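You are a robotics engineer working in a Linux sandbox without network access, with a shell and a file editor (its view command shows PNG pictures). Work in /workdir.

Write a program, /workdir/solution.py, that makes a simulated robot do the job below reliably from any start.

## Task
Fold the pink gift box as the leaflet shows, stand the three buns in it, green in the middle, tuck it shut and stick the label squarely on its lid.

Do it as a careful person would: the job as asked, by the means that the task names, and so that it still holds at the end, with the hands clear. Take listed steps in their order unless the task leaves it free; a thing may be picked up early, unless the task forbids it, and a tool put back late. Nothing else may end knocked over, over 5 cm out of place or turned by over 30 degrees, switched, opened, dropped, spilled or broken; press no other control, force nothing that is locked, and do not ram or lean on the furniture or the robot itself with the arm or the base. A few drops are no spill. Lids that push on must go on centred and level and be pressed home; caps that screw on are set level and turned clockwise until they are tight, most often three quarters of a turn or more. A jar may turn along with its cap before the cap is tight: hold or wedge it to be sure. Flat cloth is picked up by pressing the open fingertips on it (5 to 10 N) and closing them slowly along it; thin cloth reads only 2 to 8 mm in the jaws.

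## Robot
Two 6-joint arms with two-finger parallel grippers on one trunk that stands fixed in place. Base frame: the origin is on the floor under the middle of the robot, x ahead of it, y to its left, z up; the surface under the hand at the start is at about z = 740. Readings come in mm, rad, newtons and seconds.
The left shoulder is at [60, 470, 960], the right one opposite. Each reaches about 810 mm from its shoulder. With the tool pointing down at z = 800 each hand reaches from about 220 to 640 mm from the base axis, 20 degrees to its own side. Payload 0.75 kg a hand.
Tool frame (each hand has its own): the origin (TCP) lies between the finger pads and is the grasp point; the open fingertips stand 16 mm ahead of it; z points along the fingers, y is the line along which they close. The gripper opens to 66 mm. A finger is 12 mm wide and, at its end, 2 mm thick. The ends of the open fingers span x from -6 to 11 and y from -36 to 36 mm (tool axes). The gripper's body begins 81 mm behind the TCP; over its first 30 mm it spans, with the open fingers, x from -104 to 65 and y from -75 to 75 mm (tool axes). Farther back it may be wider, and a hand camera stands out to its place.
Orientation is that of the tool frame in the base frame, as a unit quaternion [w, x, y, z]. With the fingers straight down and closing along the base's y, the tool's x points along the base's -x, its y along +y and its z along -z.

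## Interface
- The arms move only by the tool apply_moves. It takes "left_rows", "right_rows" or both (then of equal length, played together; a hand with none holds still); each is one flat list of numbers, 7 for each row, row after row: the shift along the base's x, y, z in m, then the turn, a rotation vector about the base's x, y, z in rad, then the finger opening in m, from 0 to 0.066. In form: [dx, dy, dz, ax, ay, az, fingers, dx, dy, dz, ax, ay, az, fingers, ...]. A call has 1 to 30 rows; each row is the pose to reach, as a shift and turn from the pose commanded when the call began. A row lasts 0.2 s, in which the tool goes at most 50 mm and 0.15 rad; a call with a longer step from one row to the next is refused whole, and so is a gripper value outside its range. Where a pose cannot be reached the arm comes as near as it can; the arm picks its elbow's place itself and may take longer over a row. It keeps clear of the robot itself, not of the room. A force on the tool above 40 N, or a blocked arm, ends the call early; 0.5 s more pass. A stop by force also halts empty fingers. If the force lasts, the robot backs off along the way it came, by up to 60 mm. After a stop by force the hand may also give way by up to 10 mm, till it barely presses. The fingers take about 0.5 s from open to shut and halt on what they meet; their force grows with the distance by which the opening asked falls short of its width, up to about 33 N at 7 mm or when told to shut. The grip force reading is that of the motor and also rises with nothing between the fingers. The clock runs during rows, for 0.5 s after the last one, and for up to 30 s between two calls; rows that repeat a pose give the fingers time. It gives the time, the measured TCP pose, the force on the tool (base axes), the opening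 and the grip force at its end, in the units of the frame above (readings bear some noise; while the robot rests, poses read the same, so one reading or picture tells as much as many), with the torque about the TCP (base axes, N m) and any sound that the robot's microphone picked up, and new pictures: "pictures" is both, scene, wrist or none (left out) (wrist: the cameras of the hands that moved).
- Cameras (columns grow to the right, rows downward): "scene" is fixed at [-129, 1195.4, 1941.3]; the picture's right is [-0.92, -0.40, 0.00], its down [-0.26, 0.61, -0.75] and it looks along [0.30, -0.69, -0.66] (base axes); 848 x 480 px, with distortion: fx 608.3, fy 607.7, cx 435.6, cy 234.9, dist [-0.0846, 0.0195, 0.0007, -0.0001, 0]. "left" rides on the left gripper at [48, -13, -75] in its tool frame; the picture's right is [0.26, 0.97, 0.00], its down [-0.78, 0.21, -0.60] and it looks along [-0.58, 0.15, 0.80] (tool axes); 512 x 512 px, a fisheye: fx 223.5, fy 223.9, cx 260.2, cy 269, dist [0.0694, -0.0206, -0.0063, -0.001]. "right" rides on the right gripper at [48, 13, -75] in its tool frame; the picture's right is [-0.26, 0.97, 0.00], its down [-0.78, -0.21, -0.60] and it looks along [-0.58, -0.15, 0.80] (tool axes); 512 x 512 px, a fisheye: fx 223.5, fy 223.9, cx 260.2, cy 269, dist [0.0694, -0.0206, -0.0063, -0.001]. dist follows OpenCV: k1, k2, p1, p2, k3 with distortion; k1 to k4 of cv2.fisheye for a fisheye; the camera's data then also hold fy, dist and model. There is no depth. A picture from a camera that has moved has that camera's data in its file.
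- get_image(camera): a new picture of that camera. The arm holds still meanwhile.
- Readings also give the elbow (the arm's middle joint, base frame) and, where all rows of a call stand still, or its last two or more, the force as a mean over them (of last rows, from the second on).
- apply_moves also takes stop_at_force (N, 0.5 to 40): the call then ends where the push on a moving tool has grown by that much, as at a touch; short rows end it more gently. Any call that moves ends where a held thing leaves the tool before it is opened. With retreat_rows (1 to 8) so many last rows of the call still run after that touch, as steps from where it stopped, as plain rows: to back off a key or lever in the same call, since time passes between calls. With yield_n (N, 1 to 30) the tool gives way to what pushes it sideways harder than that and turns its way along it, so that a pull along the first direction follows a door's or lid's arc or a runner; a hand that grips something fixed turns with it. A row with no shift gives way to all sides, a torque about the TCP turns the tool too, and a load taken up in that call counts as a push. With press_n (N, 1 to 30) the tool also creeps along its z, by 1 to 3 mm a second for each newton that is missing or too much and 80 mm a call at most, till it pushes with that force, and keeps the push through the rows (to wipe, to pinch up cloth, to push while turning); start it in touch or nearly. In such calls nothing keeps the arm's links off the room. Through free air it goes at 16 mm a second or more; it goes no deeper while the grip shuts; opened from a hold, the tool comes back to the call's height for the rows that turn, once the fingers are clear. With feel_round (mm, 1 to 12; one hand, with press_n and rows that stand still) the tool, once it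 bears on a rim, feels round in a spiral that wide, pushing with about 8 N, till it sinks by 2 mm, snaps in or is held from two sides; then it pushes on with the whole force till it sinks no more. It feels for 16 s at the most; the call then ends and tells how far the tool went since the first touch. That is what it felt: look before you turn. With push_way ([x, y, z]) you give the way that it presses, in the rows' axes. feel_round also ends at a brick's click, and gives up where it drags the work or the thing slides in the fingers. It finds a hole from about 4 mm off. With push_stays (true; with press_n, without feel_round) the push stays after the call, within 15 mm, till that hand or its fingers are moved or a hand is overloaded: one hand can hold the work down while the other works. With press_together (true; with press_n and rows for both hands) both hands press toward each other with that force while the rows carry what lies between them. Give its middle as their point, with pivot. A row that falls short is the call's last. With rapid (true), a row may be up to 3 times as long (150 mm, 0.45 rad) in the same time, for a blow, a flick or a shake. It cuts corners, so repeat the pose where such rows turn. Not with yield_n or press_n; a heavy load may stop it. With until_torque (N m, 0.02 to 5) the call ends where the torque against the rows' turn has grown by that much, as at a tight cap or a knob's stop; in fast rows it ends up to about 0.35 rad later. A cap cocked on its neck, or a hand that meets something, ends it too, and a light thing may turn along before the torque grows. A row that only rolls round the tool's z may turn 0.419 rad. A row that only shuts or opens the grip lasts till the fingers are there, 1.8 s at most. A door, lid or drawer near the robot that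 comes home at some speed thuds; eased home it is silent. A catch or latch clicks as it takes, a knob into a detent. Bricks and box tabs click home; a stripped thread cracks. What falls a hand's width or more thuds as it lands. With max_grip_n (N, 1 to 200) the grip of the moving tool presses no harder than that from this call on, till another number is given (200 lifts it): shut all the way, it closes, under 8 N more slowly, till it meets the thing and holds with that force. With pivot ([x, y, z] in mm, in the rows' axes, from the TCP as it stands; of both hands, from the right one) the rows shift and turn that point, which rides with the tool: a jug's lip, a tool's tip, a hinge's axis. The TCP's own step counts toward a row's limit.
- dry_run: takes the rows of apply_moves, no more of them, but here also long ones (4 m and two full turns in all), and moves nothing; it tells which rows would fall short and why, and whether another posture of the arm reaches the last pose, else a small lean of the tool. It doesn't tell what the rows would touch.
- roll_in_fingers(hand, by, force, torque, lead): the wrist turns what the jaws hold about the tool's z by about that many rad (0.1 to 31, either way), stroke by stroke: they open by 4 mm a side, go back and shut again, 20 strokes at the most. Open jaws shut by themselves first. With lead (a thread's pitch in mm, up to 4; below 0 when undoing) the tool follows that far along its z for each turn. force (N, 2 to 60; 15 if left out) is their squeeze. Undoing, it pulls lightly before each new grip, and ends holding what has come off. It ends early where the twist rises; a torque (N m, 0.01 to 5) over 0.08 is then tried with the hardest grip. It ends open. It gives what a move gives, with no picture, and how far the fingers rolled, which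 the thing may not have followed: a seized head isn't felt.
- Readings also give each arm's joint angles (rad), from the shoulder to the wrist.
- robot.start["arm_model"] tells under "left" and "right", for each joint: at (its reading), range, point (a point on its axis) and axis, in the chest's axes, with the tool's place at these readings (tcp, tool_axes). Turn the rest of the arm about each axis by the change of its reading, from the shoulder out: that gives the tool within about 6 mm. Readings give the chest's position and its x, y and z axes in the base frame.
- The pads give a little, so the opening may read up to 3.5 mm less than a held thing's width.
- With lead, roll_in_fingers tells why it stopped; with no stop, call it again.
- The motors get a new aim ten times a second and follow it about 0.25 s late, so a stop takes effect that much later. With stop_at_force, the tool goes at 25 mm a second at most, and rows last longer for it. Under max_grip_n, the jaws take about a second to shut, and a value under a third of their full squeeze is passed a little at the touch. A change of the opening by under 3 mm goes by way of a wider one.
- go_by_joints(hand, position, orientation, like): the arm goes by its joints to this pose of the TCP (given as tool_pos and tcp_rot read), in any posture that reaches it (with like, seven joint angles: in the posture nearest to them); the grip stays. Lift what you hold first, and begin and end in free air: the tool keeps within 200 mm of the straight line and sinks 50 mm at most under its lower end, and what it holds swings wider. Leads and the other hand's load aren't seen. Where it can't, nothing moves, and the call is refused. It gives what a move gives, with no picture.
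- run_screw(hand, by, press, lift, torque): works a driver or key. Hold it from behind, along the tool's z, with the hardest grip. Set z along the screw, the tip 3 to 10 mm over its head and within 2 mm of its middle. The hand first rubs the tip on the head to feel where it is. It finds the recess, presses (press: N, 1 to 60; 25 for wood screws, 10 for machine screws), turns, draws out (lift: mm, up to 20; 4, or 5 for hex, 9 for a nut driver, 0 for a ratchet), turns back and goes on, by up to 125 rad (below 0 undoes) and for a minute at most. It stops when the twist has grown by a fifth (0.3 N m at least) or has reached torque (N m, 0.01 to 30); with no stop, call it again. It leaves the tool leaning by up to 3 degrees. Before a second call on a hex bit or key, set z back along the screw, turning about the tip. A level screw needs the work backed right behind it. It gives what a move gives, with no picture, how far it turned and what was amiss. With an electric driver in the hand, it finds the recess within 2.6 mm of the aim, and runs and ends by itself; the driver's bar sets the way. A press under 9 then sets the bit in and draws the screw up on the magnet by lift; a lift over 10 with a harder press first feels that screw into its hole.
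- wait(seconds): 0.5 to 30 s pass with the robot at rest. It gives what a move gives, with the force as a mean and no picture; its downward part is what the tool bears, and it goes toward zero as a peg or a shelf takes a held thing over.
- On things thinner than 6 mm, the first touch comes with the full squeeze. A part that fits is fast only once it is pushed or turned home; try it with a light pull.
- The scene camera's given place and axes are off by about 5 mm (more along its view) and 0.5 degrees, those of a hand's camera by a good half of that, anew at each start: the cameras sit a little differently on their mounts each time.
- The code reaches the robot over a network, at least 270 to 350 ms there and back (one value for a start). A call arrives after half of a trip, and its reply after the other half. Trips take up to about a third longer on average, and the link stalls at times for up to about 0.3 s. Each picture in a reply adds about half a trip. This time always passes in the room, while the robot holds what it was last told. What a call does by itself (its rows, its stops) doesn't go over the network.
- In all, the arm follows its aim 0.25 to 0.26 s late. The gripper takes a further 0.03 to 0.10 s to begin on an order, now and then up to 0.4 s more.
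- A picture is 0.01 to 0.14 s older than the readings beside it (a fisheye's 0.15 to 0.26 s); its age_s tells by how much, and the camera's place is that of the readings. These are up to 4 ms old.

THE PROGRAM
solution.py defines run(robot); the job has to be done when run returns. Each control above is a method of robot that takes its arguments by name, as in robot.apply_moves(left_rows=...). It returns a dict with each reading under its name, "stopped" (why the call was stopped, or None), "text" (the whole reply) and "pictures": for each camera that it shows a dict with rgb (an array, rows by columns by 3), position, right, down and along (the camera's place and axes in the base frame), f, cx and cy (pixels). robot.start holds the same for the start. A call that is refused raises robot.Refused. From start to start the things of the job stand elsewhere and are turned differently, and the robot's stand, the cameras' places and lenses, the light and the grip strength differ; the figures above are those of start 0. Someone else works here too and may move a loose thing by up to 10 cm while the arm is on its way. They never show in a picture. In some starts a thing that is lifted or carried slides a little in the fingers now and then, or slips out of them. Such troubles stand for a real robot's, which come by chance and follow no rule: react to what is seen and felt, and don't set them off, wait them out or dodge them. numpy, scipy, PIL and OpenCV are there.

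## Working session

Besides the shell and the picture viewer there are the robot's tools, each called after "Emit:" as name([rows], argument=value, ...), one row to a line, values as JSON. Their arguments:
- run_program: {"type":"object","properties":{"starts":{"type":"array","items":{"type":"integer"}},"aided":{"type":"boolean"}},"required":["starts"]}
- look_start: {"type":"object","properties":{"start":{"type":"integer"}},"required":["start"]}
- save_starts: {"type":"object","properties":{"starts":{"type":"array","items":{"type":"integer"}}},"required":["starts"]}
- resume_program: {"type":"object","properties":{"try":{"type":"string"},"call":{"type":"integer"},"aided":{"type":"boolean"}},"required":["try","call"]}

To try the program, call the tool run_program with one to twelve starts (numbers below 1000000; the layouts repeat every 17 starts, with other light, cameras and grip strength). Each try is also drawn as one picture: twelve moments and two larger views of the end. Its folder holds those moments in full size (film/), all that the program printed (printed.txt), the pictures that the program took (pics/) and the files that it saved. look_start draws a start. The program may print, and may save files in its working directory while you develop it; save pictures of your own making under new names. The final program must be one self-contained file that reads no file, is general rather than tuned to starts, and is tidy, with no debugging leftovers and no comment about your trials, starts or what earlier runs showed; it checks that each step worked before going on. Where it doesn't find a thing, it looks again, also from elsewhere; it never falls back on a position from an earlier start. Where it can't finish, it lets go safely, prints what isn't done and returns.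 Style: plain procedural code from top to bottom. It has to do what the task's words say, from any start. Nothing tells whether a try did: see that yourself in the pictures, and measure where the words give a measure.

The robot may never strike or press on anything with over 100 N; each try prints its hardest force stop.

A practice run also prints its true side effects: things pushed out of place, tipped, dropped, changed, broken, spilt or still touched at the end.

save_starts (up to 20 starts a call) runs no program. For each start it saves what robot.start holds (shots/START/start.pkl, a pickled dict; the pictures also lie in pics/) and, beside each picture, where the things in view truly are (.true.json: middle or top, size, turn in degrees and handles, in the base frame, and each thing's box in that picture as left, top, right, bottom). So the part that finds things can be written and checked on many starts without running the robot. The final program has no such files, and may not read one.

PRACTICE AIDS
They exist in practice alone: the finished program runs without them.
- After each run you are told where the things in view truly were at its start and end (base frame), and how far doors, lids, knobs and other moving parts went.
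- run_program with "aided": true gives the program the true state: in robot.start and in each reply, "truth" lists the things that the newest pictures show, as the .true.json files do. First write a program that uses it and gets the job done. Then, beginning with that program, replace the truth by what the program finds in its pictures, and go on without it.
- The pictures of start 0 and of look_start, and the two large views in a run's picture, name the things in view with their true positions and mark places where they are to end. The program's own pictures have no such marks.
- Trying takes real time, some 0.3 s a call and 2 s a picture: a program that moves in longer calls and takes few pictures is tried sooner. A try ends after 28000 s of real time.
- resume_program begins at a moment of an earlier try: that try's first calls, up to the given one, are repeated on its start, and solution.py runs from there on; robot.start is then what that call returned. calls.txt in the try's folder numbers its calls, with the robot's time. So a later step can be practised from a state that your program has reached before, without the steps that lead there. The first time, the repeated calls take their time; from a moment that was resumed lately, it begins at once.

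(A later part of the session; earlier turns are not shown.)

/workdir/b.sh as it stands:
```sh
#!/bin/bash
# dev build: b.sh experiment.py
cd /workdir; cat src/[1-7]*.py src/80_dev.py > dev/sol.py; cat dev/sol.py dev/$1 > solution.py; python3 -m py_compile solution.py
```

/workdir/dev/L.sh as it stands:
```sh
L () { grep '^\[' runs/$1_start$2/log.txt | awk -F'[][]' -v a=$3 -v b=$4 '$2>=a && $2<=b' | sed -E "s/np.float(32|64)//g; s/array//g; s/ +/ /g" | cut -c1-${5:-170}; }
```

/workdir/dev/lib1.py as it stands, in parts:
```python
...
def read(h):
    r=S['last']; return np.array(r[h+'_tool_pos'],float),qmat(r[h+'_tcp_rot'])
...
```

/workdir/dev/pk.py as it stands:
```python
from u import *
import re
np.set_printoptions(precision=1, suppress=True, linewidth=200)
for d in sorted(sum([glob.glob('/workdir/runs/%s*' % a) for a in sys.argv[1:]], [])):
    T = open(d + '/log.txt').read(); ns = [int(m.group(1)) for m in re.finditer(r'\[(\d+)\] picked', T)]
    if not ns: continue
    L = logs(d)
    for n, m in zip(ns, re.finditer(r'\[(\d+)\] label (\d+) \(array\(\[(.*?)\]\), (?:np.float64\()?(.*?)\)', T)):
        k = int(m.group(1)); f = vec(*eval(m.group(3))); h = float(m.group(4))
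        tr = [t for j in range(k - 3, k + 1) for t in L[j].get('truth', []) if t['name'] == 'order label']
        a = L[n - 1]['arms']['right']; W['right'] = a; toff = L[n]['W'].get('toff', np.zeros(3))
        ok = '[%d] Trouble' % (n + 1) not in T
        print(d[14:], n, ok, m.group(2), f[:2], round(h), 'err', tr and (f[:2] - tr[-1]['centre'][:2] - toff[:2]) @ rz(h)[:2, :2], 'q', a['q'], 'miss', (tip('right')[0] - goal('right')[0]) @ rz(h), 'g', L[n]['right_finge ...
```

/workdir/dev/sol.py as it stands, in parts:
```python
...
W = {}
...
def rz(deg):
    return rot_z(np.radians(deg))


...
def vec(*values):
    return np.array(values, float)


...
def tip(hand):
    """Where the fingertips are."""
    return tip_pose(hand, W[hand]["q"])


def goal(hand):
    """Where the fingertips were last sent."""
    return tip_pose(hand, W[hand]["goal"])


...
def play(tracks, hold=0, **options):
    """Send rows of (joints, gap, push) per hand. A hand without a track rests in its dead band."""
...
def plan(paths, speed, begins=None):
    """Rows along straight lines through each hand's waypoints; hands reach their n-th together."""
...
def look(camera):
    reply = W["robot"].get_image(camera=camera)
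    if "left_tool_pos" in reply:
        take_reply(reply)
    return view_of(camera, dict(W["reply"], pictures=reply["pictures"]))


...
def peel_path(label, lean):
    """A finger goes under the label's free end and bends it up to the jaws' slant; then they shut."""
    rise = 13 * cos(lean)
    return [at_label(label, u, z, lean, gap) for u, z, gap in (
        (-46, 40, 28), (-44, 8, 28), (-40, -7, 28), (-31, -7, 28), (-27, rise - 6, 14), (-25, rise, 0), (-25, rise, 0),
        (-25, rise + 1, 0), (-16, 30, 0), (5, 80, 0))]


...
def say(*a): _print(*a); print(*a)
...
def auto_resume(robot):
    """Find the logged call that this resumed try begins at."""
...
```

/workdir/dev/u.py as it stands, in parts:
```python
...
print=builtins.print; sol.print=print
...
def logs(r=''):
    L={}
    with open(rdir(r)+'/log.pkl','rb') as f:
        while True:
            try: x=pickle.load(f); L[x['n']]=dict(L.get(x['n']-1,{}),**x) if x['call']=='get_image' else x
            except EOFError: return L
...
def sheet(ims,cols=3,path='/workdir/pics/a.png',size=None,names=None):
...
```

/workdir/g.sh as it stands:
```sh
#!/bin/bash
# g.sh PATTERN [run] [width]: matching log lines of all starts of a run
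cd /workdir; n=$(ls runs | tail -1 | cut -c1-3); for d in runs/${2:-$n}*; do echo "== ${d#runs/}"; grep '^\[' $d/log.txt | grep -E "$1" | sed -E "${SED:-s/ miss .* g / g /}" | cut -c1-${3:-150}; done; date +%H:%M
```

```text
truly, parts that move: pink gift box front wall turns from 90 (shut) to 0 (open) degrees: 0 at the start, 0 to 147.7 on the way, 84.5 at the end; pink gift box back wall turns from 90 (shut) to 0 (open) degrees: -0 at the start, -0.1 to 143.5 on the way, 91.3 at the end; pink gift box right outer wall turns from 90 (shut) to 0 (open) degrees: -0 at the start, -1.3 to 93.2 on the way, 89.5 at the end; pink gift box right front ear turns from 90 (shut) to 0 (open) degrees: -0 at the start, -26.8 to 138.8 on the way, 89.4 at the end; pink gift box right back ear turns from 90 (shut) to 0 (open) degrees: 0 at the start, -4 to 135.4 on the way, 89.4 at the end; pink gift box right wall top turns from 90 (shut) to 0 (open) degrees: -0 at the start, -0.4 to 97.8 on the way, 88.1 at the end; pink gift box right inner wall turns from 90 (shut) to 0 (open) degrees: -0 at the start, -0.1 to 102.7 on the way, 91.2 at the end; pink gift box lid turns from 90 (shut) to 0 (open) degrees: -0 at the start, -4.6 to 91.4 on the way, 91.4 at the end

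start 42: the program ran to its end; ended at 1090 s after 439 calls; force stops 0; side effects: none; picture: runs/074_start42/film.png
truly, at the start (base frame, mm): pink gift box middle [335.0, -20.0, 741.0], turned -58.0 degrees; purple cased bun middle [325.0, 218.0, 759.0], turned -51.0 degrees; green cased bun middle [398.0, 338.0, 759.0], turned -29.0 degrees; purple cased bun middle [555.0, 278.0, 759.0], turned 3.0 degrees; order label middle [415.0, -384.0, 815.0], turned -81.0 degrees; pink gift box front wall middle [267.0, -62.0, 741.0], turned to 0.0 degrees (shut 90.0, open 0.0); pink gift box back wall middle [404.0, 22.0, 741.0], turned to -0.0 degrees (shut 90.0, open 0.0); pink gift box right outer wall middle [405.0, -133.0, 741.0], turned to -0.0 degrees (shut 90.0, open 0.0); pink gift box right front ear middle [332.0, -166.0, 741.0], turned to -0.0 degrees (shut 90.0, open 0.0); pink gift box right back ear middle [467.0, -83.0, 741.0], turned to 0.0 degrees (shut 90.0, open 0.0); pink gift box right wall top middle [422.0, -160.0, 741.0], turned to -0.0 degrees (shut 90.0, open 0.0); pink gift box lid middle [471.0, 64.0, 741.0], turned to -0.0 degrees (shut 90.0, open 0.0); pink gift box right inner wall middle [438.0, -187.0, 741.0], turned to -0.0 degrees (shut 90.0, open 0.0); pink gift box left outer wall middle [266.0, 93.0, 741.0], turned to -0.0 degrees (shut 90.0, open 0.0); pink gift box left lid wing middle [412.0, 160.0, 741.0], turned to 0.0 degrees (shut 90.0, open 0.0); pink gift box left front ear middle [204.0, 43.0, 741.0], turned to -0.0 degrees (shut 90.0, open 0.0)
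truly, at the end (base frame, mm): pink gift box middle [331.0, 2.0, 741.0], turned -75.0 degrees; purple cased bun middle [273.0, 331.0, 759.0], turned -161.0 degrees; green cased bun middle [364.0, 341.0, 759.0], turned -29.0 degrees; purple cased bun middle [414.0, 373.0, 762.0], turned 35.0 degrees; order label middle [415.0, -384.0, 815.0], turned -81.0 degrees; label feeder middle [463.0, -377.0, 777.0], turned -81.0 degrees; pink gift box left lid wing middle [355.0, 126.0, 850.0], turned to -0.9 degrees (shut 90.0, open 0.0); pink gift box right lid wing middle [414.0, -92.0, 850.0], turned to 0.4 degrees (shut 90.0, open 0.0); pink gift box left wall top middle [305.0, 99.0, 800.0], turned to 86.6 degrees (shut 90.0, open 0.0); pink gift box right wall top middle [357.0, -94.0, 800.0], turned to 89.4 degrees (shut 90.0, open 0.0); pink gift box right front ear middle [328.0, -102.0, 770.0], turned to 89.4 degrees (shut 90.0, open 0.0); pink gift box left outer wall middle [304.0, 102.0, 771.0], turned to 89.5 degrees (shut 90.0, open 0.0); pink gift box right outer wall middle [358.0, -98.0, 771.0], turned to 89.5 degrees (shut 90.0, open 0.0); pink gift box left inner wall middle [306.0, 96.0, 772.0], turned to 92.7 degrees (shut 90.0, open 0.0); pink gift box tuck flap middle [387.0, 18.0, 925.0], turned to -0.0 degrees (shut 90.0, open 0.0); pink gift box lid middle [384.0, 17.0, 849.0], turned to -0.2 degrees (shut 90.0, open 0.0)
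truly, parts that move: pink gift box front wall turns from 90 (shut) to 0 (open) degrees: 0 at the start, 0 to 150.2 on the way, 87.2 at the end; pink gift box back wall turns from 90 (shut) to 0 (open) degrees: -0 at the start, -0.1 to 144 on the way, 88.1 at the end; pink gift box right outer wall turns from 90 (shut) to 0 (open) degrees: -0 at the start, -0.5 to 93.2 on the way, 89.5 at the end; pink gift box right front ear turns from 90 (shut) to 0 (open) degrees: -0 at the start, -34.7 to 141.7 on the way, 89.4 at the end; pink gift box right back ear turns from 90 (shut) to 0 (open) degrees: 0 at the start, -6.1 to 132 on the way, 89.4 at the end; pink gift box right wall top turns from 90 (shut) to 0 (open) degrees: -0 at the start, -0 to 90.5 on the way, 89.4 at the end; pink gift box lid turns from 90 (shut) to 0 (open) degrees: -0 at the start, -4.4 to -0 on the way, -0.2 at the end; pink gift box right inner wall turns from 90 (shut) to 0 (open) degrees: -0 at the start, -0.1 to 109.1 on the way, 89.9 at the end
NOT DONE buns

start 43: the program ran to its end; ended at 1020 s after 396 calls; force stops 0; side effects: none; picture: runs/074_start43/film.png
truly, at the start (base frame, mm): pink gift box middle [351.0, 5.0, 741.0], turned -90.0 degrees; purple cased bun middle [291.0, 362.0, 759.0], turned -103.0 degrees; green cased bun middle [383.0, 335.0, 759.0], turned -61.0 degrees; purple cased bun middle [547.0, 235.0, 759.0], turned 18.0 degrees; order label middle [438.0, -392.0, 815.0], turned -74.0 degrees; pink gift box front wall middle [271.0, 5.0, 741.0], turned to 0.0 degrees (shut 90.0, open 0.0); pink gift box right front ear middle [272.0, -117.0, 741.0], turned to -0.0 degrees (shut 90.0, open 0.0); pink gift box right outer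 wall middle [351.0, -127.0, 741.0], turned to -0.0 degrees (shut 90.0, open 0.0); pink gift box right wall top middle [351.0, -160.0, 741.0], turned to -0.0 degrees (shut 90.0, open 0.0); pink gift box back wall middle [432.0, 5.0, 741.0], turned to -0.0 degrees (shut 90.0, open 0.0); pink gift box left inner wall middle [351.0, 202.0, 741.0], turned to -0.0 degrees (shut 90.0, open 0.0); pink gift box right inner wall middle [351.0, -191.0, 741.0], turned to -0.0 degrees (shut 90.0, open 0.0); pink gift box right back ear middle [430.0, -117.0, 741.0], turned to 0.0 degrees (shut 90.0, open 0.0); pink gift box left front ear middle [272.0, 128.0, 741.0], turned to -0.0 degrees (shut 90.0, open 0.0); pink gift box left outer wall middle [351.0, 138.0, 741.0], turned to -0.0 degrees (shut 90.0, open 0.0); pink gift box left wall top middle [351.0, 170.0, 741.0], turned to -0.0 degrees (shut 90.0, open 0.0)
truly, at the end (base frame, mm): order label middle [363.0, -68.0, 799.0], turned -72.0 degrees; label feeder middle [484.0, -379.0, 777.0], turned -74.0 degrees; pink gift box right wall top middle [378.0, -124.0, 800.0], turned to 90.3 degrees (shut 90.0, open 0.0); pink gift box right front ear middle [349.0, -134.0, 771.0], turned to 89.4 degrees (shut 90.0, open 0.0); pink gift box right outer wall middle [379.0, -127.0, 771.0], turned to 89.5 degrees (shut 90.0, open 0.0); pink gift box right inner wall middle [377.0, -121.0, 771.0], turned to 89.0 degrees (shut 90.0, open 0.0); pink gift box right lid wing middle [377.0, -116.0, 776.0], turned to 88.9 degrees (shut 90.0, open 0.0); pink gift box left wall top middle [316.0, 66.0, 800.0], turned to 87.3 degrees (shut 90.0, open 0.0); pink gift box left outer wall middle [315.0, 69.0, 771.0], turned to 89.5 degrees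 (shut 90.0, open 0.0); pink gift box left inner wall middle [317.0, 63.0, 772.0], turned to 92.0 degrees (shut 90.0, open 0.0); pink gift box left lid wing middle [320.0, 59.0, 776.0], turned to 89.0 degrees (shut 90.0, open 0.0); pink gift box left front ear middle [286.0, 56.0, 771.0], turned to 89.4 degrees (shut 90.0, open 0.0); pink gift box front wall middle [296.0, -46.0, 770.0], turned to 85.9 degrees (shut 90.0, open 0.0); pink gift box tuck flap middle [301.0, -44.0, 769.0], turned to 87.9 degrees (shut 90.0, open 0.0); pink gift box lid middle [348.0, -29.0, 797.0], turned to 91.5 degrees (shut 90.0, open 0.0); pink gift box back wall middle [396.0, -13.0, 771.0], turned to 91.1 degrees (shut 90.0, open 0.0)
truly, parts that move: pink gift box front wall turns from 90 (shut) to 0 (open) degrees: 0 at the start, 0 to 148.9 on the way, 85.9 at the end; pink gift box right front ear turns from 90 (shut) to 0 (open) degrees: -0 at the start, -29.1 to 139.1 on the way, 89.4 at the end; pink gift box right outer wall turns from 90 (shut) to 0 (open) degrees: -0 at the start, -0.2 to 93.3 on the way, 89.5 at the end; pink gift box right wall top turns from 90 (shut) to 0 (open) degrees: -0 at the start, -0 to 97.8 on the way, 90.3 at the end; pink gift box back wall turns from 90 (shut) to 0 (open) degrees: -0 at the start, -0 to 144.1 on the way, 91.1 at the end; pink gift box left inner wall turns from 90 (shut) to 0 (open) degrees: -0 at the start, -0 to 100.3 on the way, 92 at the end; pink gift box right inner wall turns from 90 (shut) to 0 (open) degrees: -0 at the start, -0 to 102.7 on the way, 89 at the end; pink gift box right back ear turns from 90 (shut) to 0 (open) degrees: 0 at the start, -6.6 to 134.2 on the way, 89.4 at the end

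start 44: the program ran to its end; ended at 1079 s after 419 calls; force stops 0; side effects: none; picture: runs/074_start44/film.png
truly, at the start (base frame, mm): pink gift box middle [363.0, 11.0, 741.0], turned -58.0 degrees; purple cased bun middle [266.0, 315.0, 759.0], turned -114.0 degrees; green cased bun middle [395.0, 295.0, 759.0], turned -13.0 degrees; purple cased bun middle [519.0, 283.0, 759.0], turned 43.0 degrees; order label middle [502.0, -403.0, 815.0], turned -58.0 degrees; pink gift box front wall middle [295.0, -32.0, 741.0], turned to 0.0 degrees (shut 90.0, open 0.0); pink gift box right front ear middle [361.0, -135.0, 741.0], turned to -0.0 degrees (shut 90.0, open 0.0); pink gift box right outer wall middle [433.0, -101.0, 741.0], turned to -0.0 degrees (shut 90.0, open 0.0); pink gift box right wall top middle [451.0, -128.0, 741.0], turned to -0.0 degrees (shut 90.0, open 0.0); pink gift box left back ear middle [364.0, 157.0, 741.0], turned to 0.0 degrees (shut 90.0, open 0.0); pink gift box back wall middle [431.0, 54.0, 741.0], turned to -0.0 degrees (shut 90.0, open 0.0); pink gift box right back ear middle [495.0, -50.0, 741.0], turned to 0.0 degrees (shut 90.0, open 0.0); pink gift box right inner wall middle [468.0, -155.0, 741.0], turned to -0.0 degrees (shut 90.0, open 0.0); pink gift box left lid wing middle [437.0, 192.0, 741.0], turned to 0.0 degrees (shut 90.0, open 0.0); pink gift box left wall top middle [275.0, 151.0, 741.0], turned to -0.0 degrees (shut 90.0, open 0.0); pink gift box left outer wall middle [292.0, 123.0, 741.0], turned to -0.0 degrees (shut 90.0, open 0.0)
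truly, at the end (base frame, mm): order label middle [356.0, -38.0, 799.0], turned -73.0 degrees; label feeder middle [543.0, -377.0, 777.0], turned -58.0 degrees; pink gift box right wall top middle [371.0, -100.0, 800.0], turned to 84.0 degrees (shut 90.0, open 0.0); pink gift box right front ear middle [341.0, -109.0, 771.0], turned to 89.4 degrees (shut 90.0, open 0.0); pink gift box left wall top middle [311.0, 91.0, 799.0], turned to 92.2 degrees (shut 90.0, open 0.0); pink gift box right outer wall middle [372.0, -103.0, 771.0], turned to 89.5 degrees (shut 90.0, open 0.0); pink gift box right inner wall middle [370.0, -97.0, 772.0], turned to 95.2 degrees (shut 90.0, open 0.0); pink gift box right lid wing middle [370.0, -92.0, 776.0], turned to 89.5 degrees (shut 90.0, open 0.0); pink gift box left outer wall middle [310.0, 94.0, 771.0], turned to 89.5 degrees (shut 90.0, open 0.0); pink gift box left inner wall middle [312.0, 87.0, 771.0], turned to 87.1 degrees (shut 90.0, open 0.0); pink gift box left lid wing middle [315.0, 84.0, 776.0], turned to 89.1 degrees (shut 90.0, open 0.0); pink gift box left front ear middle [282.0, 82.0, 771.0], turned to 89.4 degrees (shut 90.0, open 0.0); pink gift box front wall middle [290.0, -21.0, 770.0], turned to 85.9 degrees (shut 90.0, open 0.0); pink gift box tuck flap middle [294.0, -19.0, 769.0], turned to 87.9 degrees (shut 90.0, open 0.0); pink gift box lid middle [342.0, -4.0, 797.0], turned to 91.5 degrees (shut 90.0, open 0.0); pink gift box back wall middle [390.0, 11.0, 771.0], turned to 91.1 degrees (shut 90.0, open 0.0)
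truly, parts that move: pink gift box front wall turns from 90 (shut) to 0 (open) degrees: 0 at the start, 0 to 148.7 on the way, 85.9 at the end; pink gift box right front ear turns from 90 (shut) to 0 (open) degrees: -0 at the start, -28.5 to 140.5 on the way, 89.4 at the end; pink gift box right outer wall turns from 90 (shut) to 0 (open) degrees: -0 at the start, -1.6 to 92.9 on the way, 89.5 at the end; pink gift box right wall top turns from 90 (shut) to 0 (open) degrees: -0 at the start, -0.4 to 85.2 on the way, 84 at the end; pink gift box left back ear turns from 90 (shut) to 0 (open) degrees: 0 at the start, -18 to 142.2 on the way, 89.4 at the end; pink gift box back wall turns from 90 (shut) to 0 (open) degrees: -0 at the start, -0.1 to 144.5 on the way, 91.1 at the end; pink gift box right back ear turns from 90 (shut) to 0 (open) degrees: 0 at the start, -7.3 to 133.4 on the way, 89.5 at the end; pink gift box right inner wall turns from 90 (shut) to 0 (open) degrees: -0 at the start, -0.1 to 108.8 on the way, 95.2 at the end

start 45: the program ran to its end; ended at 1367 s after 549 calls; force stops 0; side effects: none; picture: runs/074_start45/film.png
truly, at the start (base frame, mm): pink gift box middle [353.0, -25.0, 741.0], turned -116.0 degrees; purple cased bun middle [320.0, 222.0, 759.0], turned -67.0 degrees; green cased bun middle [539.0, 208.0, 759.0], turned -63.0 degrees; purple cased bun middle [427.0, 380.0, 759.0], turned 7.0 degrees; order label middle [294.0, -323.0, 815.0], turned -107.0 degrees; pink gift box left inner wall middle [438.0, 152.0, 741.0], turned to -0.0 degrees (shut 90.0, open 0.0); pink gift box left wall top middle [425.0, 124.0, 741.0], turned to -0.0 degrees (shut 90.0, open 0.0); pink gift box left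 front ear middle [335.0, 120.0, 741.0], turned to -0.0 degrees (shut 90.0, open 0.0); pink gift box left outer wall middle [410.0, 94.0, 741.0], turned to -0.0 degrees (shut 90.0, open 0.0); pink gift box left back ear middle [477.0, 51.0, 741.0], turned to 0.0 degrees (shut 90.0, open 0.0); pink gift box right front ear middle [228.0, -100.0, 741.0], turned to -0.0 degrees (shut 90.0, open 0.0); pink gift box right outer wall middle [295.0, -144.0, 741.0], turned to -0.0 degrees (shut 90.0, open 0.0); pink gift box right wall top middle [281.0, -173.0, 741.0], turned to -0.0 degrees (shut 90.0, open 0.0); pink gift box front wall middle [280.0, 10.0, 741.0], turned to 0.0 degrees (shut 90.0, open 0.0); pink gift box right inner wall middle [267.0, -201.0, 741.0], turned to -0.0 degrees (shut 90.0, open 0.0); pink gift box right back ear middle [371.0, -169.0, 741.0], turned to 0.0 degrees (shut 90.0, open 0.0)
truly, at the end (base frame, mm): order label middle [308.0, -327.0, 815.0], turned -109.0 degrees; label feeder middle [340.0, -338.0, 777.0], turned -107.0 degrees; pink gift box right wall top middle [359.0, -103.0, 800.0], turned to 85.8 degrees (shut 90.0, open 0.0); pink gift box right front ear middle [329.0, -111.0, 771.0], turned to 89.4 degrees (shut 90.0, open 0.0); pink gift box left wall top middle [307.0, 91.0, 800.0], turned to 88.5 degrees (shut 90.0, open 0.0); pink gift box right outer wall middle [360.0, -106.0, 771.0], turned to 89.5 degrees (shut 90.0, open 0.0); pink gift box right inner wall middle [358.0, -99.0, 772.0], turned to 93.4 degrees (shut 90.0, open 0.0); pink gift box right lid wing middle [358.0, -95.0, 776.0], turned to 89.9 degrees (shut 90.0, open 0.0); pink gift box left outer wall middle [306.0, 94.0, 771.0], turned to 89.5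 degrees (shut 90.0, open 0.0); pink gift box left inner wall middle [308.0, 87.0, 772.0], turned to 90.8 degrees (shut 90.0, open 0.0); pink gift box left lid wing middle [310.0, 83.0, 776.0], turned to 88.9 degrees (shut 90.0, open 0.0); pink gift box left front ear middle [276.0, 82.0, 771.0], turned to 89.4 degrees (shut 90.0, open 0.0); pink gift box lid middle [333.0, -6.0, 797.0], turned to 91.3 degrees (shut 90.0, open 0.0); pink gift box front wall middle [281.0, -20.0, 770.0], turned to 85.0 degrees (shut 90.0, open 0.0); pink gift box tuck flap middle [286.0, -19.0, 769.0], turned to 88.1 degrees (shut 90.0, open 0.0); pink gift box back wall middle [382.0, 7.0, 771.0], turned to 91.3 degrees (shut 90.0, open 0.0)
truly, parts that move: pink gift box left inner wall turns from 90 (shut) to 0 (open) degrees: -0 at the start, -0 to 108.2 on the way, 90.8 at the end; pink gift box left wall top turns from 90 (shut) to 0 (open) degrees: -0 at the start, -0 to 97.8 on the way, 88.5 at the end; pink gift box left front ear turns from 90 (shut) to 0 (open) degrees: -0 at the start, -29.3 to 143.4 on the way, 89.4 at the end; pink gift box left outer wall turns from 90 (shut) to 0 (open) degrees: -0 at the start, -0.2 to 90.4 on the way, 89.5 at the end; pink gift box left back ear turns from 90 (shut) to 0 (open) degrees: 0 at the start, -16.9 to 142.9 on the way, 89.5 at the end; pink gift box right front ear turns from 90 (shut) to 0 (open) degrees: -0 at the start, -29.3 to 142 on the way, 89.4 at the end; pink gift box right outer wall turns from 90 (shut) to 0 (open) degrees: -0 at the start, -0.2 to 93.6 on the way, 89.5 at the end; pink gift box right wall top turns from 90 (shut) to 0 (open) degrees: -0 at the start, -0 to 98.3 on the way, 85.8 at the end
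NOT DONE label
```

```bash
cd /workdir; ./g.sh 'Trouble|wrist off|NOT DONE' 074 130
```

```text
== 074_start34
== 074_start35
[392] Trouble: the label has not come off its feeder
[413] Trouble: the label has not come off its feeder
[432] Trouble: the label has not come off its feeder
== 074_start36
[299] Trouble: a bun is no longer where it was
[413] Trouble: the label has not come off its feeder
== 074_start37
[351] Trouble: the right hand cannot work at [436.  38. 932.]
[364] Trouble: the right hand cannot work at [436.  37. 932.]
[377] Trouble: the right hand cannot work at [436.  37. 932.]
[390] Trouble: the right hand cannot work at [436.  37. 932.]
[403] Trouble: the right hand cannot work at [436.  37. 932.]
[416] Trouble: the right hand cannot work at [436.  37. 932.]
[429] Trouble: the right hand cannot work at [436.  37. 932.]
[442] Trouble: the right hand cannot work at [435.  37. 932.]
[442] NOT DONE tuck
== 074_start38
== 074_start39
== 074_start40
== 074_start41
== 074_start42
[269] Trouble: the arm stopped: stopped in row 10 (left hand): the held thing left the tool; the commanded pose is now the measure
[270] Trouble: a bun has slipped from the fingers
[297] Trouble: only 2 of 3 buns are seen standing on the table
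[324] Trouble: only 2 of 3 buns are seen standing on the table
[351] Trouble: only 2 of 3 buns are seen standing on the table
[378] Trouble: only 2 of 3 buns are seen standing on the table
[405] Trouble: only 2 of 3 buns are seen standing on the table
[432] Trouble: only 2 of 3 buns are seen standing on the table
[432] NOT DONE buns
== 074_start43
== 074_start44
== 074_start45
[409] Trouble: the label is not seen between the fingers
[428] Trouble: the label is not seen between the fingers
[447] Trouble: the label is not seen between the fingers
[466] Trouble: the label is not seen between the fingers
[485] Trouble: the label is not seen between the fingers
[504] Trouble: the label is not seen between the fingers
[523] Trouble: the label is not seen between the fingers
[542] Trouble: the label is not seen between the fingers
[542] NOT DONE label
10:17
```

```bash
cd /workdir; cat src/50_buns.py
```

```text
# ---------------------------------------------------------------- buns

CARRY = 14
TRAY_PLACE = vec(326, 0, 15)


def over_table(hand, x, y):
    """A pose from which a hand's camera looks straight down on a place."""
    return pose(vec(x, y - 40 * SIDE[hand], 925), aim(-90 * SIDE[hand], 0), 66)


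def survey_buns(count):
    """Find so many buns on the table, outside the box."""
    found = []
    for x, y in ((430, 310), (330, 390), (520, 370), (480, 190), (320, 200), (420, 500)):
        travel({"left": [over_table("left", x, y)]})
        for colour, p, plain in find_buns(look("left"), level_grid(190, 730, 40, 600, TABLE + RIM, 2)):
            boxed = (np.abs(in_box("left", p)[:2]) < (60, 110)).all()
            if plain > 0.25 and not boxed and all(norm(p - other) > 35 for _, other in found):
                found.append((colour, p))
        print("buns", found)  # DEV
        if len(found) >= count:
            W["buns"] = found
            return
    raise Trouble("only %d of %d buns are seen standing on the table" % (len(found), count))


def at_bun(p, heading, up=0, gap=66, force=0):
    """A waypoint with the pads on the rim of the case of a bun that stands at p."""
    return pose(p + vec(4 * cos(heading), 4 * sin(heading), 12.5 + up), aim(heading, 27), gap, -force * UP)


def bun_heading(p):
    """The heading from which the hand best reaches a bun's place on the table."""
    things, best = obstacles("left"), (-np.inf, None)
    for heading in range(-150, 121, 10):
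        points = [at_bun(p, heading, up) for up in (0, 50, 100)]
        for q in postures("left", points[0]["p"], points[0]["R"]):
            rows = [joints_for("left", point["p"], point["R"], q) for point in points]
            if all(row is not None and row[4] * q[4] > 0 for row in rows):
                room = min(min((row - Q_LOW).min(), (Q_HIGH - row).min(), abs(row[4])) for row in rows)
                best = max(best, (min(clearance("left", q, things), 15) + 50 * min(room, 0.3) - abs(heading) / 60, heading))
    if best[1] is None:
        raise Trouble("a bun's place is out of reach")
    return best[1]


def holds_bun():
    return "bun's place" in W and W["reply"]["left_finger_gap"] > 33


def holds_rim():
    return W["reply"]["left_finger_gap"] > 49


def demand_bun(p, heading):
    """Go on only while the pads are on the rim of the case; a bun that has slid is to be stood down at p."""
    W["bun's place"] = (p, heading)
    if not holds_rim():
        raise Trouble("a bun has slipped in the fingers")


def pick_bun(k):
    """Grip the k-th bun on the table by its case and lift it."""
    colour, p = W["buns"].pop(k)
    heading = bun_heading(p)
    travel({"left": [at_bun(p, heading, z) for z in (70, 35, 0)]})
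    for _ in range(4):
        move("left", at_bun(p, heading, 35))
        settle("left", within=1.2)
        near = [q for seen, q, plain in find_buns(look("left"), plane_grid(p + RIM * UP, np.eye(3), 70, 70, 1.5))
                if seen == colour and plain > 0.2 and norm(q - p) < 32]
        print("bun at", p, [q - p for q in near])  # DEV
        if not near:
            raise Trouble("a bun is no longer where it was")
        off, p = norm(near[0] - p), near[0]
        if off < 8:
            break
    move("left", at_bun(p, heading, 28), at_bun(p, heading), speed=60)
    settle("left", within=3.5, tries=1)
    W["bun's place"] = (p, heading)
    move("left", at_bun(p, heading, 0, 30), hold=4, max_grip_n=7)
    where("left", "gripped")  # DEV
    move("left", at_bun(p, heading, CARRY, 30), hold=1)
    demand_bun(p, heading)


def stand_bun(p, heading, up=CARRY, rise=60):
    """Bring the held bun above p and stand it there; one that has slid in the fingers hangs lower."""
    travel({"left": [at_bun(p, heading, z, 30) for z in (up, -1, rise)]})
    settle("left", within=1.0 if up > 30 else 4.0, tries=2)
    if not holds_bun():
        raise Trouble("a bun has slipped from the fingers")
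    low = -1 if holds_rim() else 8
    move("left", at_bun(p, heading, low + 5, 30), at_bun(p, heading, low, 30), speed=50)
    where("left", "down")  # DEV
    del W["bun's place"]
    gap = min(W["reply"]["left_finger_gap"] + 3.5, 56)
    move("left", at_bun(p, heading, low, gap), hold=2, max_grip_n=200)
    move("left", *[at_bun(p, heading, *step) for step in ((low + 10, gap), (low + 26, 60), (rise, 60))], speed=50)


def box_bun(y, up):
    """Bring the held bun low over the table, lift it just over the side wall, and stand it at y in the box."""
    heading = W["place"][2]
    beside, outside, inside, low, end = (at("left", (*spot, CARD))["p"]
                                         for spot in ((26, 182), (-3, 140), (-7, 56), (-7, 43), (1, y)))
    path = [at_bun(p, heading, z, 30) for p, z in ((beside, CARRY), (outside, 73), (inside, 73), (low, up), (end, up), (end, 0))]
    travel({"left": path})
    demand_bun(beside - CARD * UP, heading)
    move("left", path[1], speed=110)
    demand_bun(beside - CARD * UP, heading)
    move("left", *path[2:5], speed=110)
    stand_bun(end, heading, up, 85)


def in_the_way(p):
    return p[1] < W["first place"][1] + (325 if 380 < p[0] < 600 else 262)


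def clear_buns():
    """Stand the buns that would be in the way of the folding farther out on the table."""
    for _ in range(4):
        survey_buns(3)
        near = [k for k, (_, p) in enumerate(W["buns"]) if in_the_way(p)]
        if not near:
            return
        k = max(near, key=lambda k: W["buns"][k][1][1])
        p, others = W["buns"][k][1], [q for j, (_, q) in enumerate(W["buns"]) if j != k]
        spots = [vec(x, y, TABLE) for x in range(270, 581, 10) for y in range(320, 461, 10)]
        spot = min((q for q in spots if not any(in_the_way(q + (x, -14, 0)) for x in (-14, 14))
                    and all(norm(q - other) > 90 for other in others)), key=lambda q: norm(q - p))
        pick_bun(k)
        stand_bun(spot, bun_heading(spot))
    raise Trouble("the buns are still in the way")


def boxed_buns():
    """Look into the box: the buns in it from right to left, each as y and colour."""
    travel({"left": [at_bun(at("left", (-8, 0, CARD))["p"], W["place"][2], 105)]})
    locate("left")
    travel({"left": [at_bun(at("left", (-8, 0, CARD))["p"], W["place"][2], 105)]})
    origin, B = box_frame(W["place"])
    buns = find_buns(look("left"), plane_grid(origin + (CARD + RIM) * UP, B, 60, 110, 1.5))
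    print("boxed", [(c, in_box("left", p), round(s, 2)) for c, p, s in buns]); tbuns()  # DEV
    return sorted((in_box("left", p)[1], colour) for colour, p, plain in buns if plain > 0.2)


def spread_buns(y):
    """Part the two outer buns with the backs of the fingers."""
    p, heading = at("left", (1, y, CARD))["p"], W["place"][2]
    move("left", at_bun(p, heading, 60, 0), at_bun(p, heading, 0, 0))
    settle("left")
    p = at("left", (1, 0, CARD))["p"]
    move("left", at_bun(p, heading, 0, 53), speed=20, hold=1)
    move("left", at_bun(p, heading, 0, 40), at_bun(p, heading, 95, 40))


def close_up_bun(y):
    """Nudge an outer bun toward the middle, out of the way of the lid's wing."""
    s = np.sign(y)
    R = ry(-27) @ grip_axes(90, -12 * s, 180)
    move("left", *[at("left", (4, s * y, z), R, 0) for y, z in ((abs(y) + 10, 95), (abs(y) + 23, 31))])
    settle("left")
    move("left", *[at("left", (4, s * y, z), R, 0) for y, z in ((77, 31), (80, 34), (68, 95))], speed=30)


def centre_tray(far, turned):
    place_tray("left" if W["place"][1] > -70 else "right", TRAY_PLACE, far, turned)
    park("right")


def box_buns():
    for _ in range(10):
        centre_tray(20, 7)
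        buns = boxed_buns()
        ys, colours = [y for y, _ in buns], [colour for _, colour in buns]
        if colours == ["purple", "green", "purple"]:
            if max(-ys[0], ys[2]) < 60:
                return
            close_up_bun(max(ys, key=abs))
        elif "green" in colours:
            raise Trouble("the green bun is not in the middle")
        elif len(ys) == 2 and (ys[1] - ys[0] < 108 or abs(sum(ys)) > 14):
            spread_buns(np.mean(ys))
        else:
            colour, y = ("green", np.mean(ys)) if len(ys) == 2 else ("purple", 43 if ys and ys[0] < 0 else -43)
            if len(W["buns"]) != 3 - len(ys):
                survey_buns(3 - len(ys))
            pick_bun([seen for seen, _ in W["buns"]].index(colour))
            box_bun(y, 54 if ys and max(ys) > -15 else CARRY)
    raise Trouble("the buns do not stand in a row")
```

```bash
cd /workdir; . dev/L.sh; L 074 35 386 455 130 | grep -v 'see '; L 074 36 406 430 130 | grep -v 'see '; L 074 45 388 409 130 | grep -v 'see '; cd dev; python3 pk.py 074; python3 - <<'E'
from u import *
L=logs('074_start42'); ns=[n for n in range(268,297) if L[n]['call']=='get_image']
for n in range(264,285):
    t=[(x['name'][0],x['centre'],x['tilt']) for x in L[n].get('truth',[]) if 'bun' in x['name']]; W['left']=L[n]['arms']['left']
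    if n<274 or n>282: print(n,tip('left')[0],L[n]['left_finger_gap'],t)
sheet([L[n]['pictures']['left']['rgb'] for n in ns[-6:-3]],3,size=512)
E
```

```text
[386] label 52 (([ 491.7, -318. , 815.4]), -10.225)
[391] picked [(([ 63.7, -332.1, 75. ]), (-20.13569956134536), 1, [814.0, 816.0])]
[392] Trouble: the label has not come off its feeder
[404] label (([ 494.9, -316.7, 815.4]), -6.875)
[406] label 52 (([ 493.1, -314.5, 815.4]), -6.375)
[412] picked [(([ 67.2, -332.3, 75. ]), (-20.254436677522555), 0, [815.0, 816.0])]
[413] Trouble: the label has not come off its feeder
[425] label (([ 496.5, -316. , 815.4]), -6.9)
[427] label 52 (([ 495.2, -315.1, 815.4]), -6.125)
[431] picked [(([ 67.1, -332. , 75. ]), (-20.13569956134536), 0, [815.0, 816.0])]
[432] Trouble: the label has not come off its feeder
[444] label (([ 497.7, -317.8, 815.4]), -6.9)
[446] label 52 (([ 496.9, -315.8, 815.4]), -6.6)
[452] picked [(([ 88.2, -342.9, 142. ]), (-20.254436677522555), 41, [859.0, 904.0])]
[406] label (([ 518.3, -347.1, 815.4]), 2.9)
[408] label 52 (([ 518.5, -347.3, 815.4]), 2.875)
[412] picked [(([ 83.8, -370.6, 75. ]), (-7.7809713004371925), 0, [815.0, 816.0])]
[413] Trouble: the label has not come off its feeder
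[425] label (([ 521. , -347.2, 815.4]), 6.675000000000001)
[427] label 52 (([ 521.4, -346.4, 815.4]), 7.475)
[389] MARK tuck call 389 t 1008.7 real 1086
[391] label (([ 290.9, -323.6, 815.4]), -17.125)
[393] label 28 (([ 291.5, -323.2, 815.4]), -17.700000000000003)
[399] picked [(([-106.1, -302.4, 75. ]), (-34.0770340251563), 0, [815.0, 816.0])]
[409] Trouble: the label is not seen between the fingers
074_start34 385 True 52 [ 465.5 -350.8] -22 err [-1.8 -1.4] q [ 0.7  0.3  2.3 -1.6  0.8  0.9] miss [ 1.4 -1.4  1.9] g 0.2 ['27.64']
074_start35 391 False 52 [ 491.7 -318. ] -10 err [0.3 1.5] q [ 0.7  0.4  2.3 -1.9  0.6  0.9] miss [1.1 1.7 0.1] g 0.0 ['24.01']
074_start35 412 False 52 [ 493.1 -314.5] -6 err [-0.3  2.9] q [ 0.6  0.3  2.3  1.2 -0.7 -2.2] miss [-1.5 -1.8 -1. ] g 0.0 ['24.01']
074_start35 431 False 52 [ 495.2 -315.1] -6 err [-0.1  2.3] q [ 0.6  0.3  2.3  1.2 -0.7 -2.2] miss [2.3 1.7 1.2] g 0.0 ['24.01']
074_start35 452 True 52 [ 496.9 -315.8] -7 err [0.6 1.7] q [ 0.6  0.3  2.3  1.2 -0.7 -2.2] miss [ 1.4 -0.1  3.2] g 0.0 ['24.01']
074_start36 412 False 52 [ 518.5 -347.3] 3 err [ 0.2 -1.4] q [ 0.4  0.3  2.4  0.6 -0.5 -1.9] miss [ 1.6 -0.3  2.1] g 0.0 ['23.35']
074_start36 431 True 52 [ 521.4 -346.4] 7 err [-0.9 -0.4] q [ 0.4  0.3  2.4  0.4 -0.5 -1.8] miss [2.8 0.6 1.7] g 0.0 ['23.35']
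074_start38 402 True 52 [ 444.  -347.8] -2 err [0.1 0.4] q [ 0.6  0.2  2.5  0.9 -0.7 -2. ] miss [0.7 0.8 1.6] g 0.0 ['26.31']
074_start39 384 True 52 [ 374.7 -382.6] 4 err [ 3.  -0.4] q [ 0.6  0.1  2.9  0.5 -0.8 -1.7] miss [ 1.9 -1.1  3.7] g 0.2 ['21.50']
074_start40 378 True 52 [ 435.6 -339.8] 3 err [1.9 1. ] q [ 0.6  0.2  2.6  0.8 -0.6 -1.9] miss [0.8 1.7 3. ] g 0.0 ['25.02']
074_start41 420 True 34 [ 318.7 -385.1] -11 err [-1.8  0.6] q [ 0.8 -0.2  2.8 -1.3  0.5  0.7] miss [0.7 2.3 2.6] g 0.0 ['23.39']
074_start43 359 True 52 [ 436.1 -387.5] 17 err [2.  0.5] q [ 0.2  0.2  2.7 -0.2 -0.6 -1.5] miss [1.6 0.7 3. ] g 0.0 ['24.82']
074_start44 382 True 52 [ 496.1 -414.3] 31 err [-9.4  1.8] q [-0.2  0.3  2.4 -1.  -0.7 -1.1] miss [0.5 0.4 2.2] g 0.0 ['24.91']
074_start45 399 True 28 [ 291.5 -323.2] -18 err [ 1.6 -0.1] q [ 1.  -0.1  2.6 -0.8  0.7  0.5] miss [1.7 2.3 4.4] g 0.0 []
264 [551.5 391.  787.7] 65.9 [('p', [273.0, 331.0, 759.0], 0), ('g', [364.0, 341.0, 759.0], 0), ('p', [553.0, 394.0, 759.0], 0)]
265 [551.5 391.  787.7] 65.9 [('p', [273.0, 331.0, 759.0], 0), ('g', [364.0, 341.0, 759.0], 0), ('p', [553.0, 394.0, 759.0], 0)]
266 [552.9 393.  753.9] 65.9 [('p', [273.0, 331.0, 759.0], 0), ('g', [364.0, 341.0, 759.0], 0), ('p', [553.0, 394.0, 759.0], 0)]
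267 [554.9 393.2 753.4] 52.6 [('p', [273.0, 331.0, 759.0], 0), ('g', [364.0, 341.0, 759.0], 0), ('p', [554.0, 394.0, 760.0], 0)]
268 [553.1 393.8 765.3] 52.6 [('p', [273.0, 331.0, 759.0], 0), ('g', [364.0, 341.0, 759.0], 0), ('p', [552.0, 394.0, 772.0], 0)]
269 [437.2 297.2 858.7] 42.4 [('p', [273.0, 331.0, 759.0], 0), ('g', [364.0, 341.0, 759.0], 0), ('p', [414.0, 373.0, 762.0], 119)]
270 [554.7 393.6 765.4] 30.4 [('p', [273.0, 331.0, 759.0], 0), ('g', [364.0, 341.0, 759.0], 0), ('p', [414.0, 373.0, 762.0], 119)]
271 [557.3 393.1 765.8] 44.5 [('p', [273.0, 331.0, 759.0], 0), ('g', [364.0, 341.0, 759.0], 0), ('p', [414.0, 373.0, 762.0], 119)]
272 [525.  381.3 867.6] 44.5 [('p', [273.0, 331.0, 759.0], 0), ('g', [364.0, 341.0, 759.0], 0), ('p', [414.0, 373.0, 762.0], 119)]
273 [524.5 382.7 868. ] 44.5 [('p', [273.0, 331.0, 759.0], 0), ('g', [364.0, 341.0, 759.0], 0), ('p', [414.0, 373.0, 762.0], 119)]
283 [321.5  -2.8 861.5] 65.9 [('p', [273.0, 331.0, 759.0], 0), ('g', [364.0, 341.0, 759.0], 0), ('p', [414.0, 373.0, 762.0], 119)]
284 [323.7  -0.8 860.9] 65.9 [('p', [273.0, 331.0, 759.0], 0), ('g', [364.0, 341.0, 759.0], 0), ('p', [414.0, 373.0, 762.0], 119)]
```

View /workdir/pics/a.png

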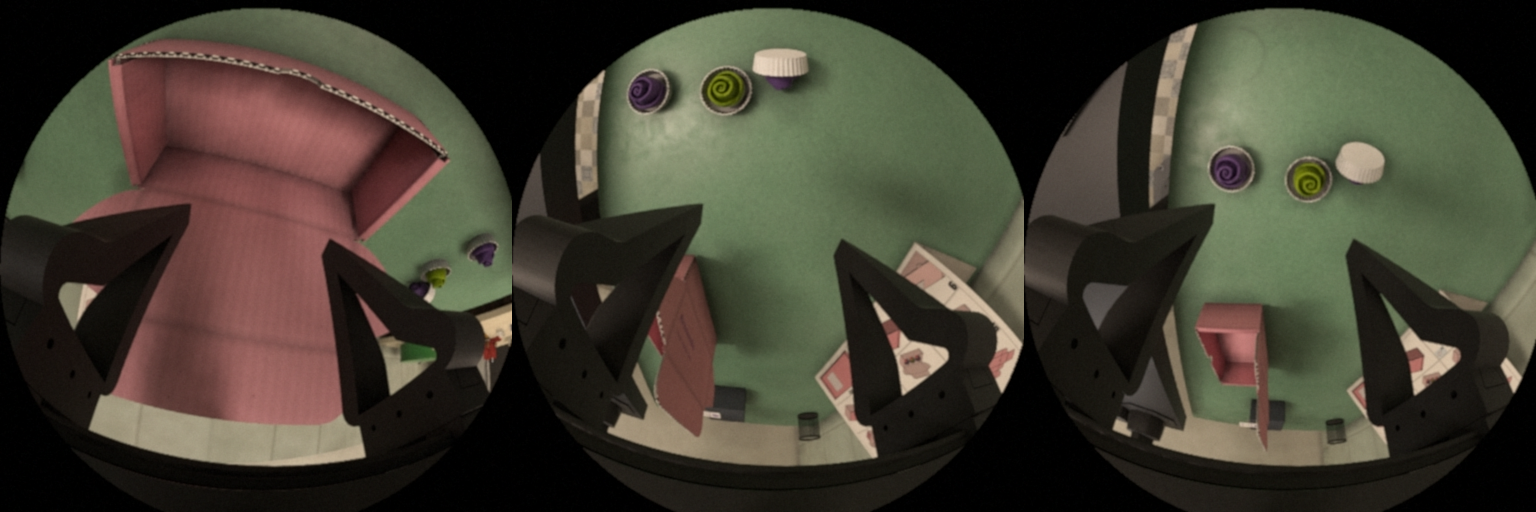

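```bash
cd /workdir/dev; cat > pk4.py <<'E'
from u import *
import re
np.set_printoptions(precision=1, suppress=True, linewidth=200)
for d in sorted(sum([glob.glob('/workdir/runs/%s*' % a) for a in sys.argv[1:]], [])):
    T = open(d + '/log.txt').read(); ns = [int(m.group(1)) for m in re.finditer(r'\[(\d+)\] picked', T)]
    if not ns: continue
    L = logs(d)
    for n, m in zip(ns, re.finditer(r'\[(\d+)\] label (\d+) \(array\(\[(.*?)\]\), (?:np.float64\()?(.*?)\)', T)):
        h = float(m.group(4)); s = ''
        for k in (n - 2, n - 1, n):
            W['right'] = L[k]['arms']['right']; t = [t for t in L[k].get('truth', []) if t['name'] == 'order label'][0]
            s += ' | %s g%.1f %d %d y%d z%d' % ((tip('right')[0] - goal('right')[0]) @ rz(h) if k < n else '', L[k]['right_finger_gap'], *t['centre'][:2], t['yaw'], t['foot_top_z'][1])
        print(d[18:], n, m.group(2), s)
E
python3 pk4.py 074
```

```text
start34 385 52  | [0.2 0.1 0.1] g27.6 467 -349 y-113 z816 | [ 1.4 -1.4  1.9] g0.2 470 -349 y-113 z830 |  g0.2 491 -357 y-113 z901
start35 391 52  | [ 0.7  0.2 -0.5] g27.6 495 -322 y-100 z816 | [1.1 1.7 0.1] g0.0 497 -320 y-97 z816 |  g0.0 497 -320 y-97 z816
start35 412 52  | [-0.7 -1.1 -1.6] g28.0 497 -320 y-97 z816 | [-1.5 -1.8 -1. ] g0.0 499 -320 y-97 z816 |  g0.0 499 -320 y-97 z816
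start35 431 52  | [ 1.1 -0.2 -0.2] g28.0 499 -320 y-97 z816 | [2.3 1.7 1.2] g0.0 500 -320 y-97 z816 |  g0.0 500 -320 y-97 z816
start35 452 52  | [-0.5 -0.6 -0.5] g28.0 500 -320 y-97 z816 | [ 1.4 -0.1  3.2] g0.0 500 -321 y-97 z834 |  g0.0 523 -325 y-97 z904
start36 412 52  | [ 0.8  0.  -0.4] g28.1 520 -346 y-87 z816 | [ 1.6 -0.3  2.1] g0.0 524 -346 y-83 z816 |  g0.0 524 -346 y-83 z816
start36 431 52  | [ 0.7 -0.9 -0.5] g28.1 524 -346 y-83 z816 | [2.8 0.6 1.7] g0.0 525 -345 y-83 z831 |  g0.0 547 -343 y-83 z902
start38 402 52  | [ 0.8 -0.5 -1. ] g27.7 452 -350 y-93 z816 | [0.7 0.8 1.6] g0.0 453 -350 y-92 z831 |  g0.0 476 -350 y-93 z904
start39 384 52  | [ 0.6 -0.1 -0.3] g27.9 368 -387 y-87 z816 | [ 1.9 -1.1  3.7] g0.2 368 -388 y-87 z834 |  g0.2 393 -389 y-87 z908
start40 378 52  | [-0.1  0.4 -0.4] g28.1 431 -343 y-87 z816 | [0.8 1.7 3. ] g0.0 431 -342 y-88 z833 |  g0.0 454 -342 y-88 z903
start41 420 34  | [-0.4  1.4  2.3] g28.1 320 -385 y-100 z816 | [0.7 2.3 2.6] g0.0 321 -383 y-100 z837 |  g0.0 336 -386 y-100 z906
start43 359 52  | [ 1.6 -0.4  2.6] g27.7 438 -392 y-74 z816 | [1.6 0.7 3. ] g0.0 439 -392 y-74 z833 |  g0.0 463 -384 y-74 z904
start44 382 52  | [-0.4  0.6 -0.3] g27.7 502 -403 y-58 z816 | [0.5 0.4 2.2] g0.0 503 -402 y-58 z831 |  g0.0 525 -391 y-58 z901
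start45 399 28  | [0.5 1.7 3.5] g27.6 294 -323 y-107 z816 | [1.7 2.3 4.4] g0.0 308 -327 y-109 z816 |  g0.0 308 -327 y-109 z816
```

```bash
cd /workdir; echo 074 > dev/from.txt; cat > dev/e40.py <<'E'
def dev(robot):
    auto_resume(robot)
    label = vec(491.7, -318., 815.4, -10.225); lean = 52
    path = peel_path(label, lean)
    def show(tag):
        look("right"); say(tag, (tip("right")[0] - goal("right")[0]) @ rz(label[3]), W['reply']['right_finger_gap'], [(t['centre'], t['yaw'], t['foot_top_z']) for t in W['reply'].get('truth', []) if t['name'] == 'order label'])
    for k, row in enumerate(plan({"right": path[3:6]}, 22)["right"]):
        play({"right": [row]}); show(k)
E
./b.sh e40.py
```

```text
(no output)
```

Emit:
resume_program(try="074_start35", call=389, aided=true)

```text
start 35: the program ran to its end; ended at 1035 s after 14 calls; force stops 0; side effects: order label is still touched; picture: runs/075_start35/film.png
truly, at the start (base frame, mm): pink gift box middle [357.0, -48.0, 741.0], turned -89.0 degrees; purple cased bun middle [260.0, 358.0, 759.0], turned -86.0 degrees; green cased bun middle [447.0, 227.0, 759.0], turned -66.0 degrees; purple cased bun middle [426.0, 346.0, 759.0], turned 41.0 degrees; order label middle [495.0, -322.0, 815.0], turned -100.0 degrees; pink gift box front wall middle [277.0, -50.0, 741.0], turned to 0.0 degrees (shut 90.0, open 0.0); pink gift box back wall middle [438.0, -46.0, 741.0], turned to -0.0 degrees (shut 90.0, open 0.0); pink gift box left outer wall middle [354.0, 84.0, 741.0], turned to -0.0 degrees (shut 90.0, open 0.0); pink gift box left inner wall middle [352.0, 148.0, 741.0], turned to -0.0 degrees (shut 90.0, open 0.0); pink gift box left front ear middle [275.0, 72.0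, 741.0], turned to -0.0 degrees (shut 90.0, open 0.0); pink gift box right outer wall middle [360.0, -181.0, 741.0], turned to -0.0 degrees (shut 90.0, open 0.0); pink gift box left back ear middle [433.0, 76.0, 741.0], turned to 0.0 degrees (shut 90.0, open 0.0); pink gift box right front ear middle [281.0, -173.0, 741.0], turned to -0.0 degrees (shut 90.0, open 0.0); pink gift box right back ear middle [439.0, -169.0, 741.0], turned to 0.0 degrees (shut 90.0, open 0.0); pink gift box left wall top middle [353.0, 116.0, 741.0], turned to -0.0 degrees (shut 90.0, open 0.0); pink gift box lid middle [516.0, -44.0, 741.0], turned to -0.0 degrees (shut 90.0, open 0.0)
truly, at the end (base frame, mm): pink gift box middle [356.0, -13.0, 741.0], turned -77.0 degrees; purple cased bun middle [348.0, 46.0, 762.0], turned 54.0 degrees; green cased bun middle [356.0, -9.0, 762.0], turned -59.0 degrees; purple cased bun middle [370.0, -64.0, 762.0], turned 30.0 degrees; order label middle [495.0, -322.0, 823.0], turned -100.0 degrees; label feeder middle [542.0, -331.0, 777.0], turned -100.0 degrees; pink gift box right wall top middle [380.0, -110.0, 799.0], turned to 92.8 degrees (shut 90.0, open 0.0); pink gift box right outer wall middle [380.0, -114.0, 771.0], turned to 89.5 degrees (shut 90.0, open 0.0); pink gift box right back ear middle [407.0, -104.0, 769.0], turned to 89.5 degrees (shut 90.0, open 0.0); pink gift box right inner wall middle [379.0, -107.0, 771.0], turned to 86.5 degrees (shut 90.0, open 0.0); pink gift box right lid wing middle [379.0, -102.0, 776.0], turned to 89.6 degrees (shut 90.0, open 0.0); pink gift box right front ear middle [349.0, -118.0, 771.0], turned to 89.4 degrees (shut 90.0, open 0.0); pink gift box lid middle [357.0, -13.0, 797.0],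 turned to 91.3 degrees (shut 90.0, open 0.0); pink gift box back wall middle [406.0, -1.0, 771.0], turned to 91.3 degrees (shut 90.0, open 0.0); pink gift box front wall middle [304.0, -25.0, 770.0], turned to 85.5 degrees (shut 90.0, open 0.0); pink gift box left wall top middle [333.0, 85.0, 800.0], turned to 85.8 degrees (shut 90.0, open 0.0)
truly, parts that move: pink gift box front wall turns from 90 (shut) to 0 (open) degrees: 0 at the start, 0 to 148.6 on the way, 85.5 at the end; pink gift box back wall turns from 90 (shut) to 0 (open) degrees: -0 at the start, -0.1 to 143.8 on the way, 91.3 at the end; pink gift box left outer wall turns from 90 (shut) to 0 (open) degrees: -0 at the start, -0.1 to 90.2 on the way, 89.5 at the end; pink gift box left inner wall turns from 90 (shut) to 0 (open) degrees: -0 at the start, -0 to 106.3 on the way, 93.5 at the end; pink gift box left front ear turns from 90 (shut) to 0 (open) degrees: -0 at the start, -28 to 142 on the way, 89.4 at the end; pink gift box right outer wall turns from 90 (shut) to 0 (open) degrees: -0 at the start, -1.1 to 93.7 on the way, 89.5 at the end; pink gift box left back ear turns from 90 (shut) to 0 (open) degrees: 0 at the start, -17.2 to 140.3 on the way, 89.5 at the end; pink gift box right front ear turns from 90 (shut) to 0 (open) degrees: -0 at the start, -28 to 141.8 on the way, 89.4 at the end
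0 [-0.2  1.  -1.3] 27.6 [([495.0, -322.0, 815.0], -100.0, [815.0, 816.0])]
1 [ 0.1 -0.1 -1.5] 27.6 [([495.0, -322.0, 815.0], -100.0, [815.0, 816.0])]
2 [ 0.2  0.5 -1.2] 27.6 [([495.0, -322.0, 815.0], -100.0, [815.0, 816.0])]
3 [0.9 1.7 0.1] 20.8 [([495.0, -322.0, 817.0], -100.0, [815.0, 819.0])]
4 [1.4 2.2 0.4] 13.6 [([495.0, -322.0, 820.0], -100.0, [815.0, 825.0])]
5 [1.1 1.2 0.2] 7.6 [([496.0, -322.0, 821.0], -100.0, [815.0, 827.0])]
6 [0.5 1.4 1.3] 0.0 [([495.0, -322.0, 823.0], -100.0, [815.0, 831.0])]
```

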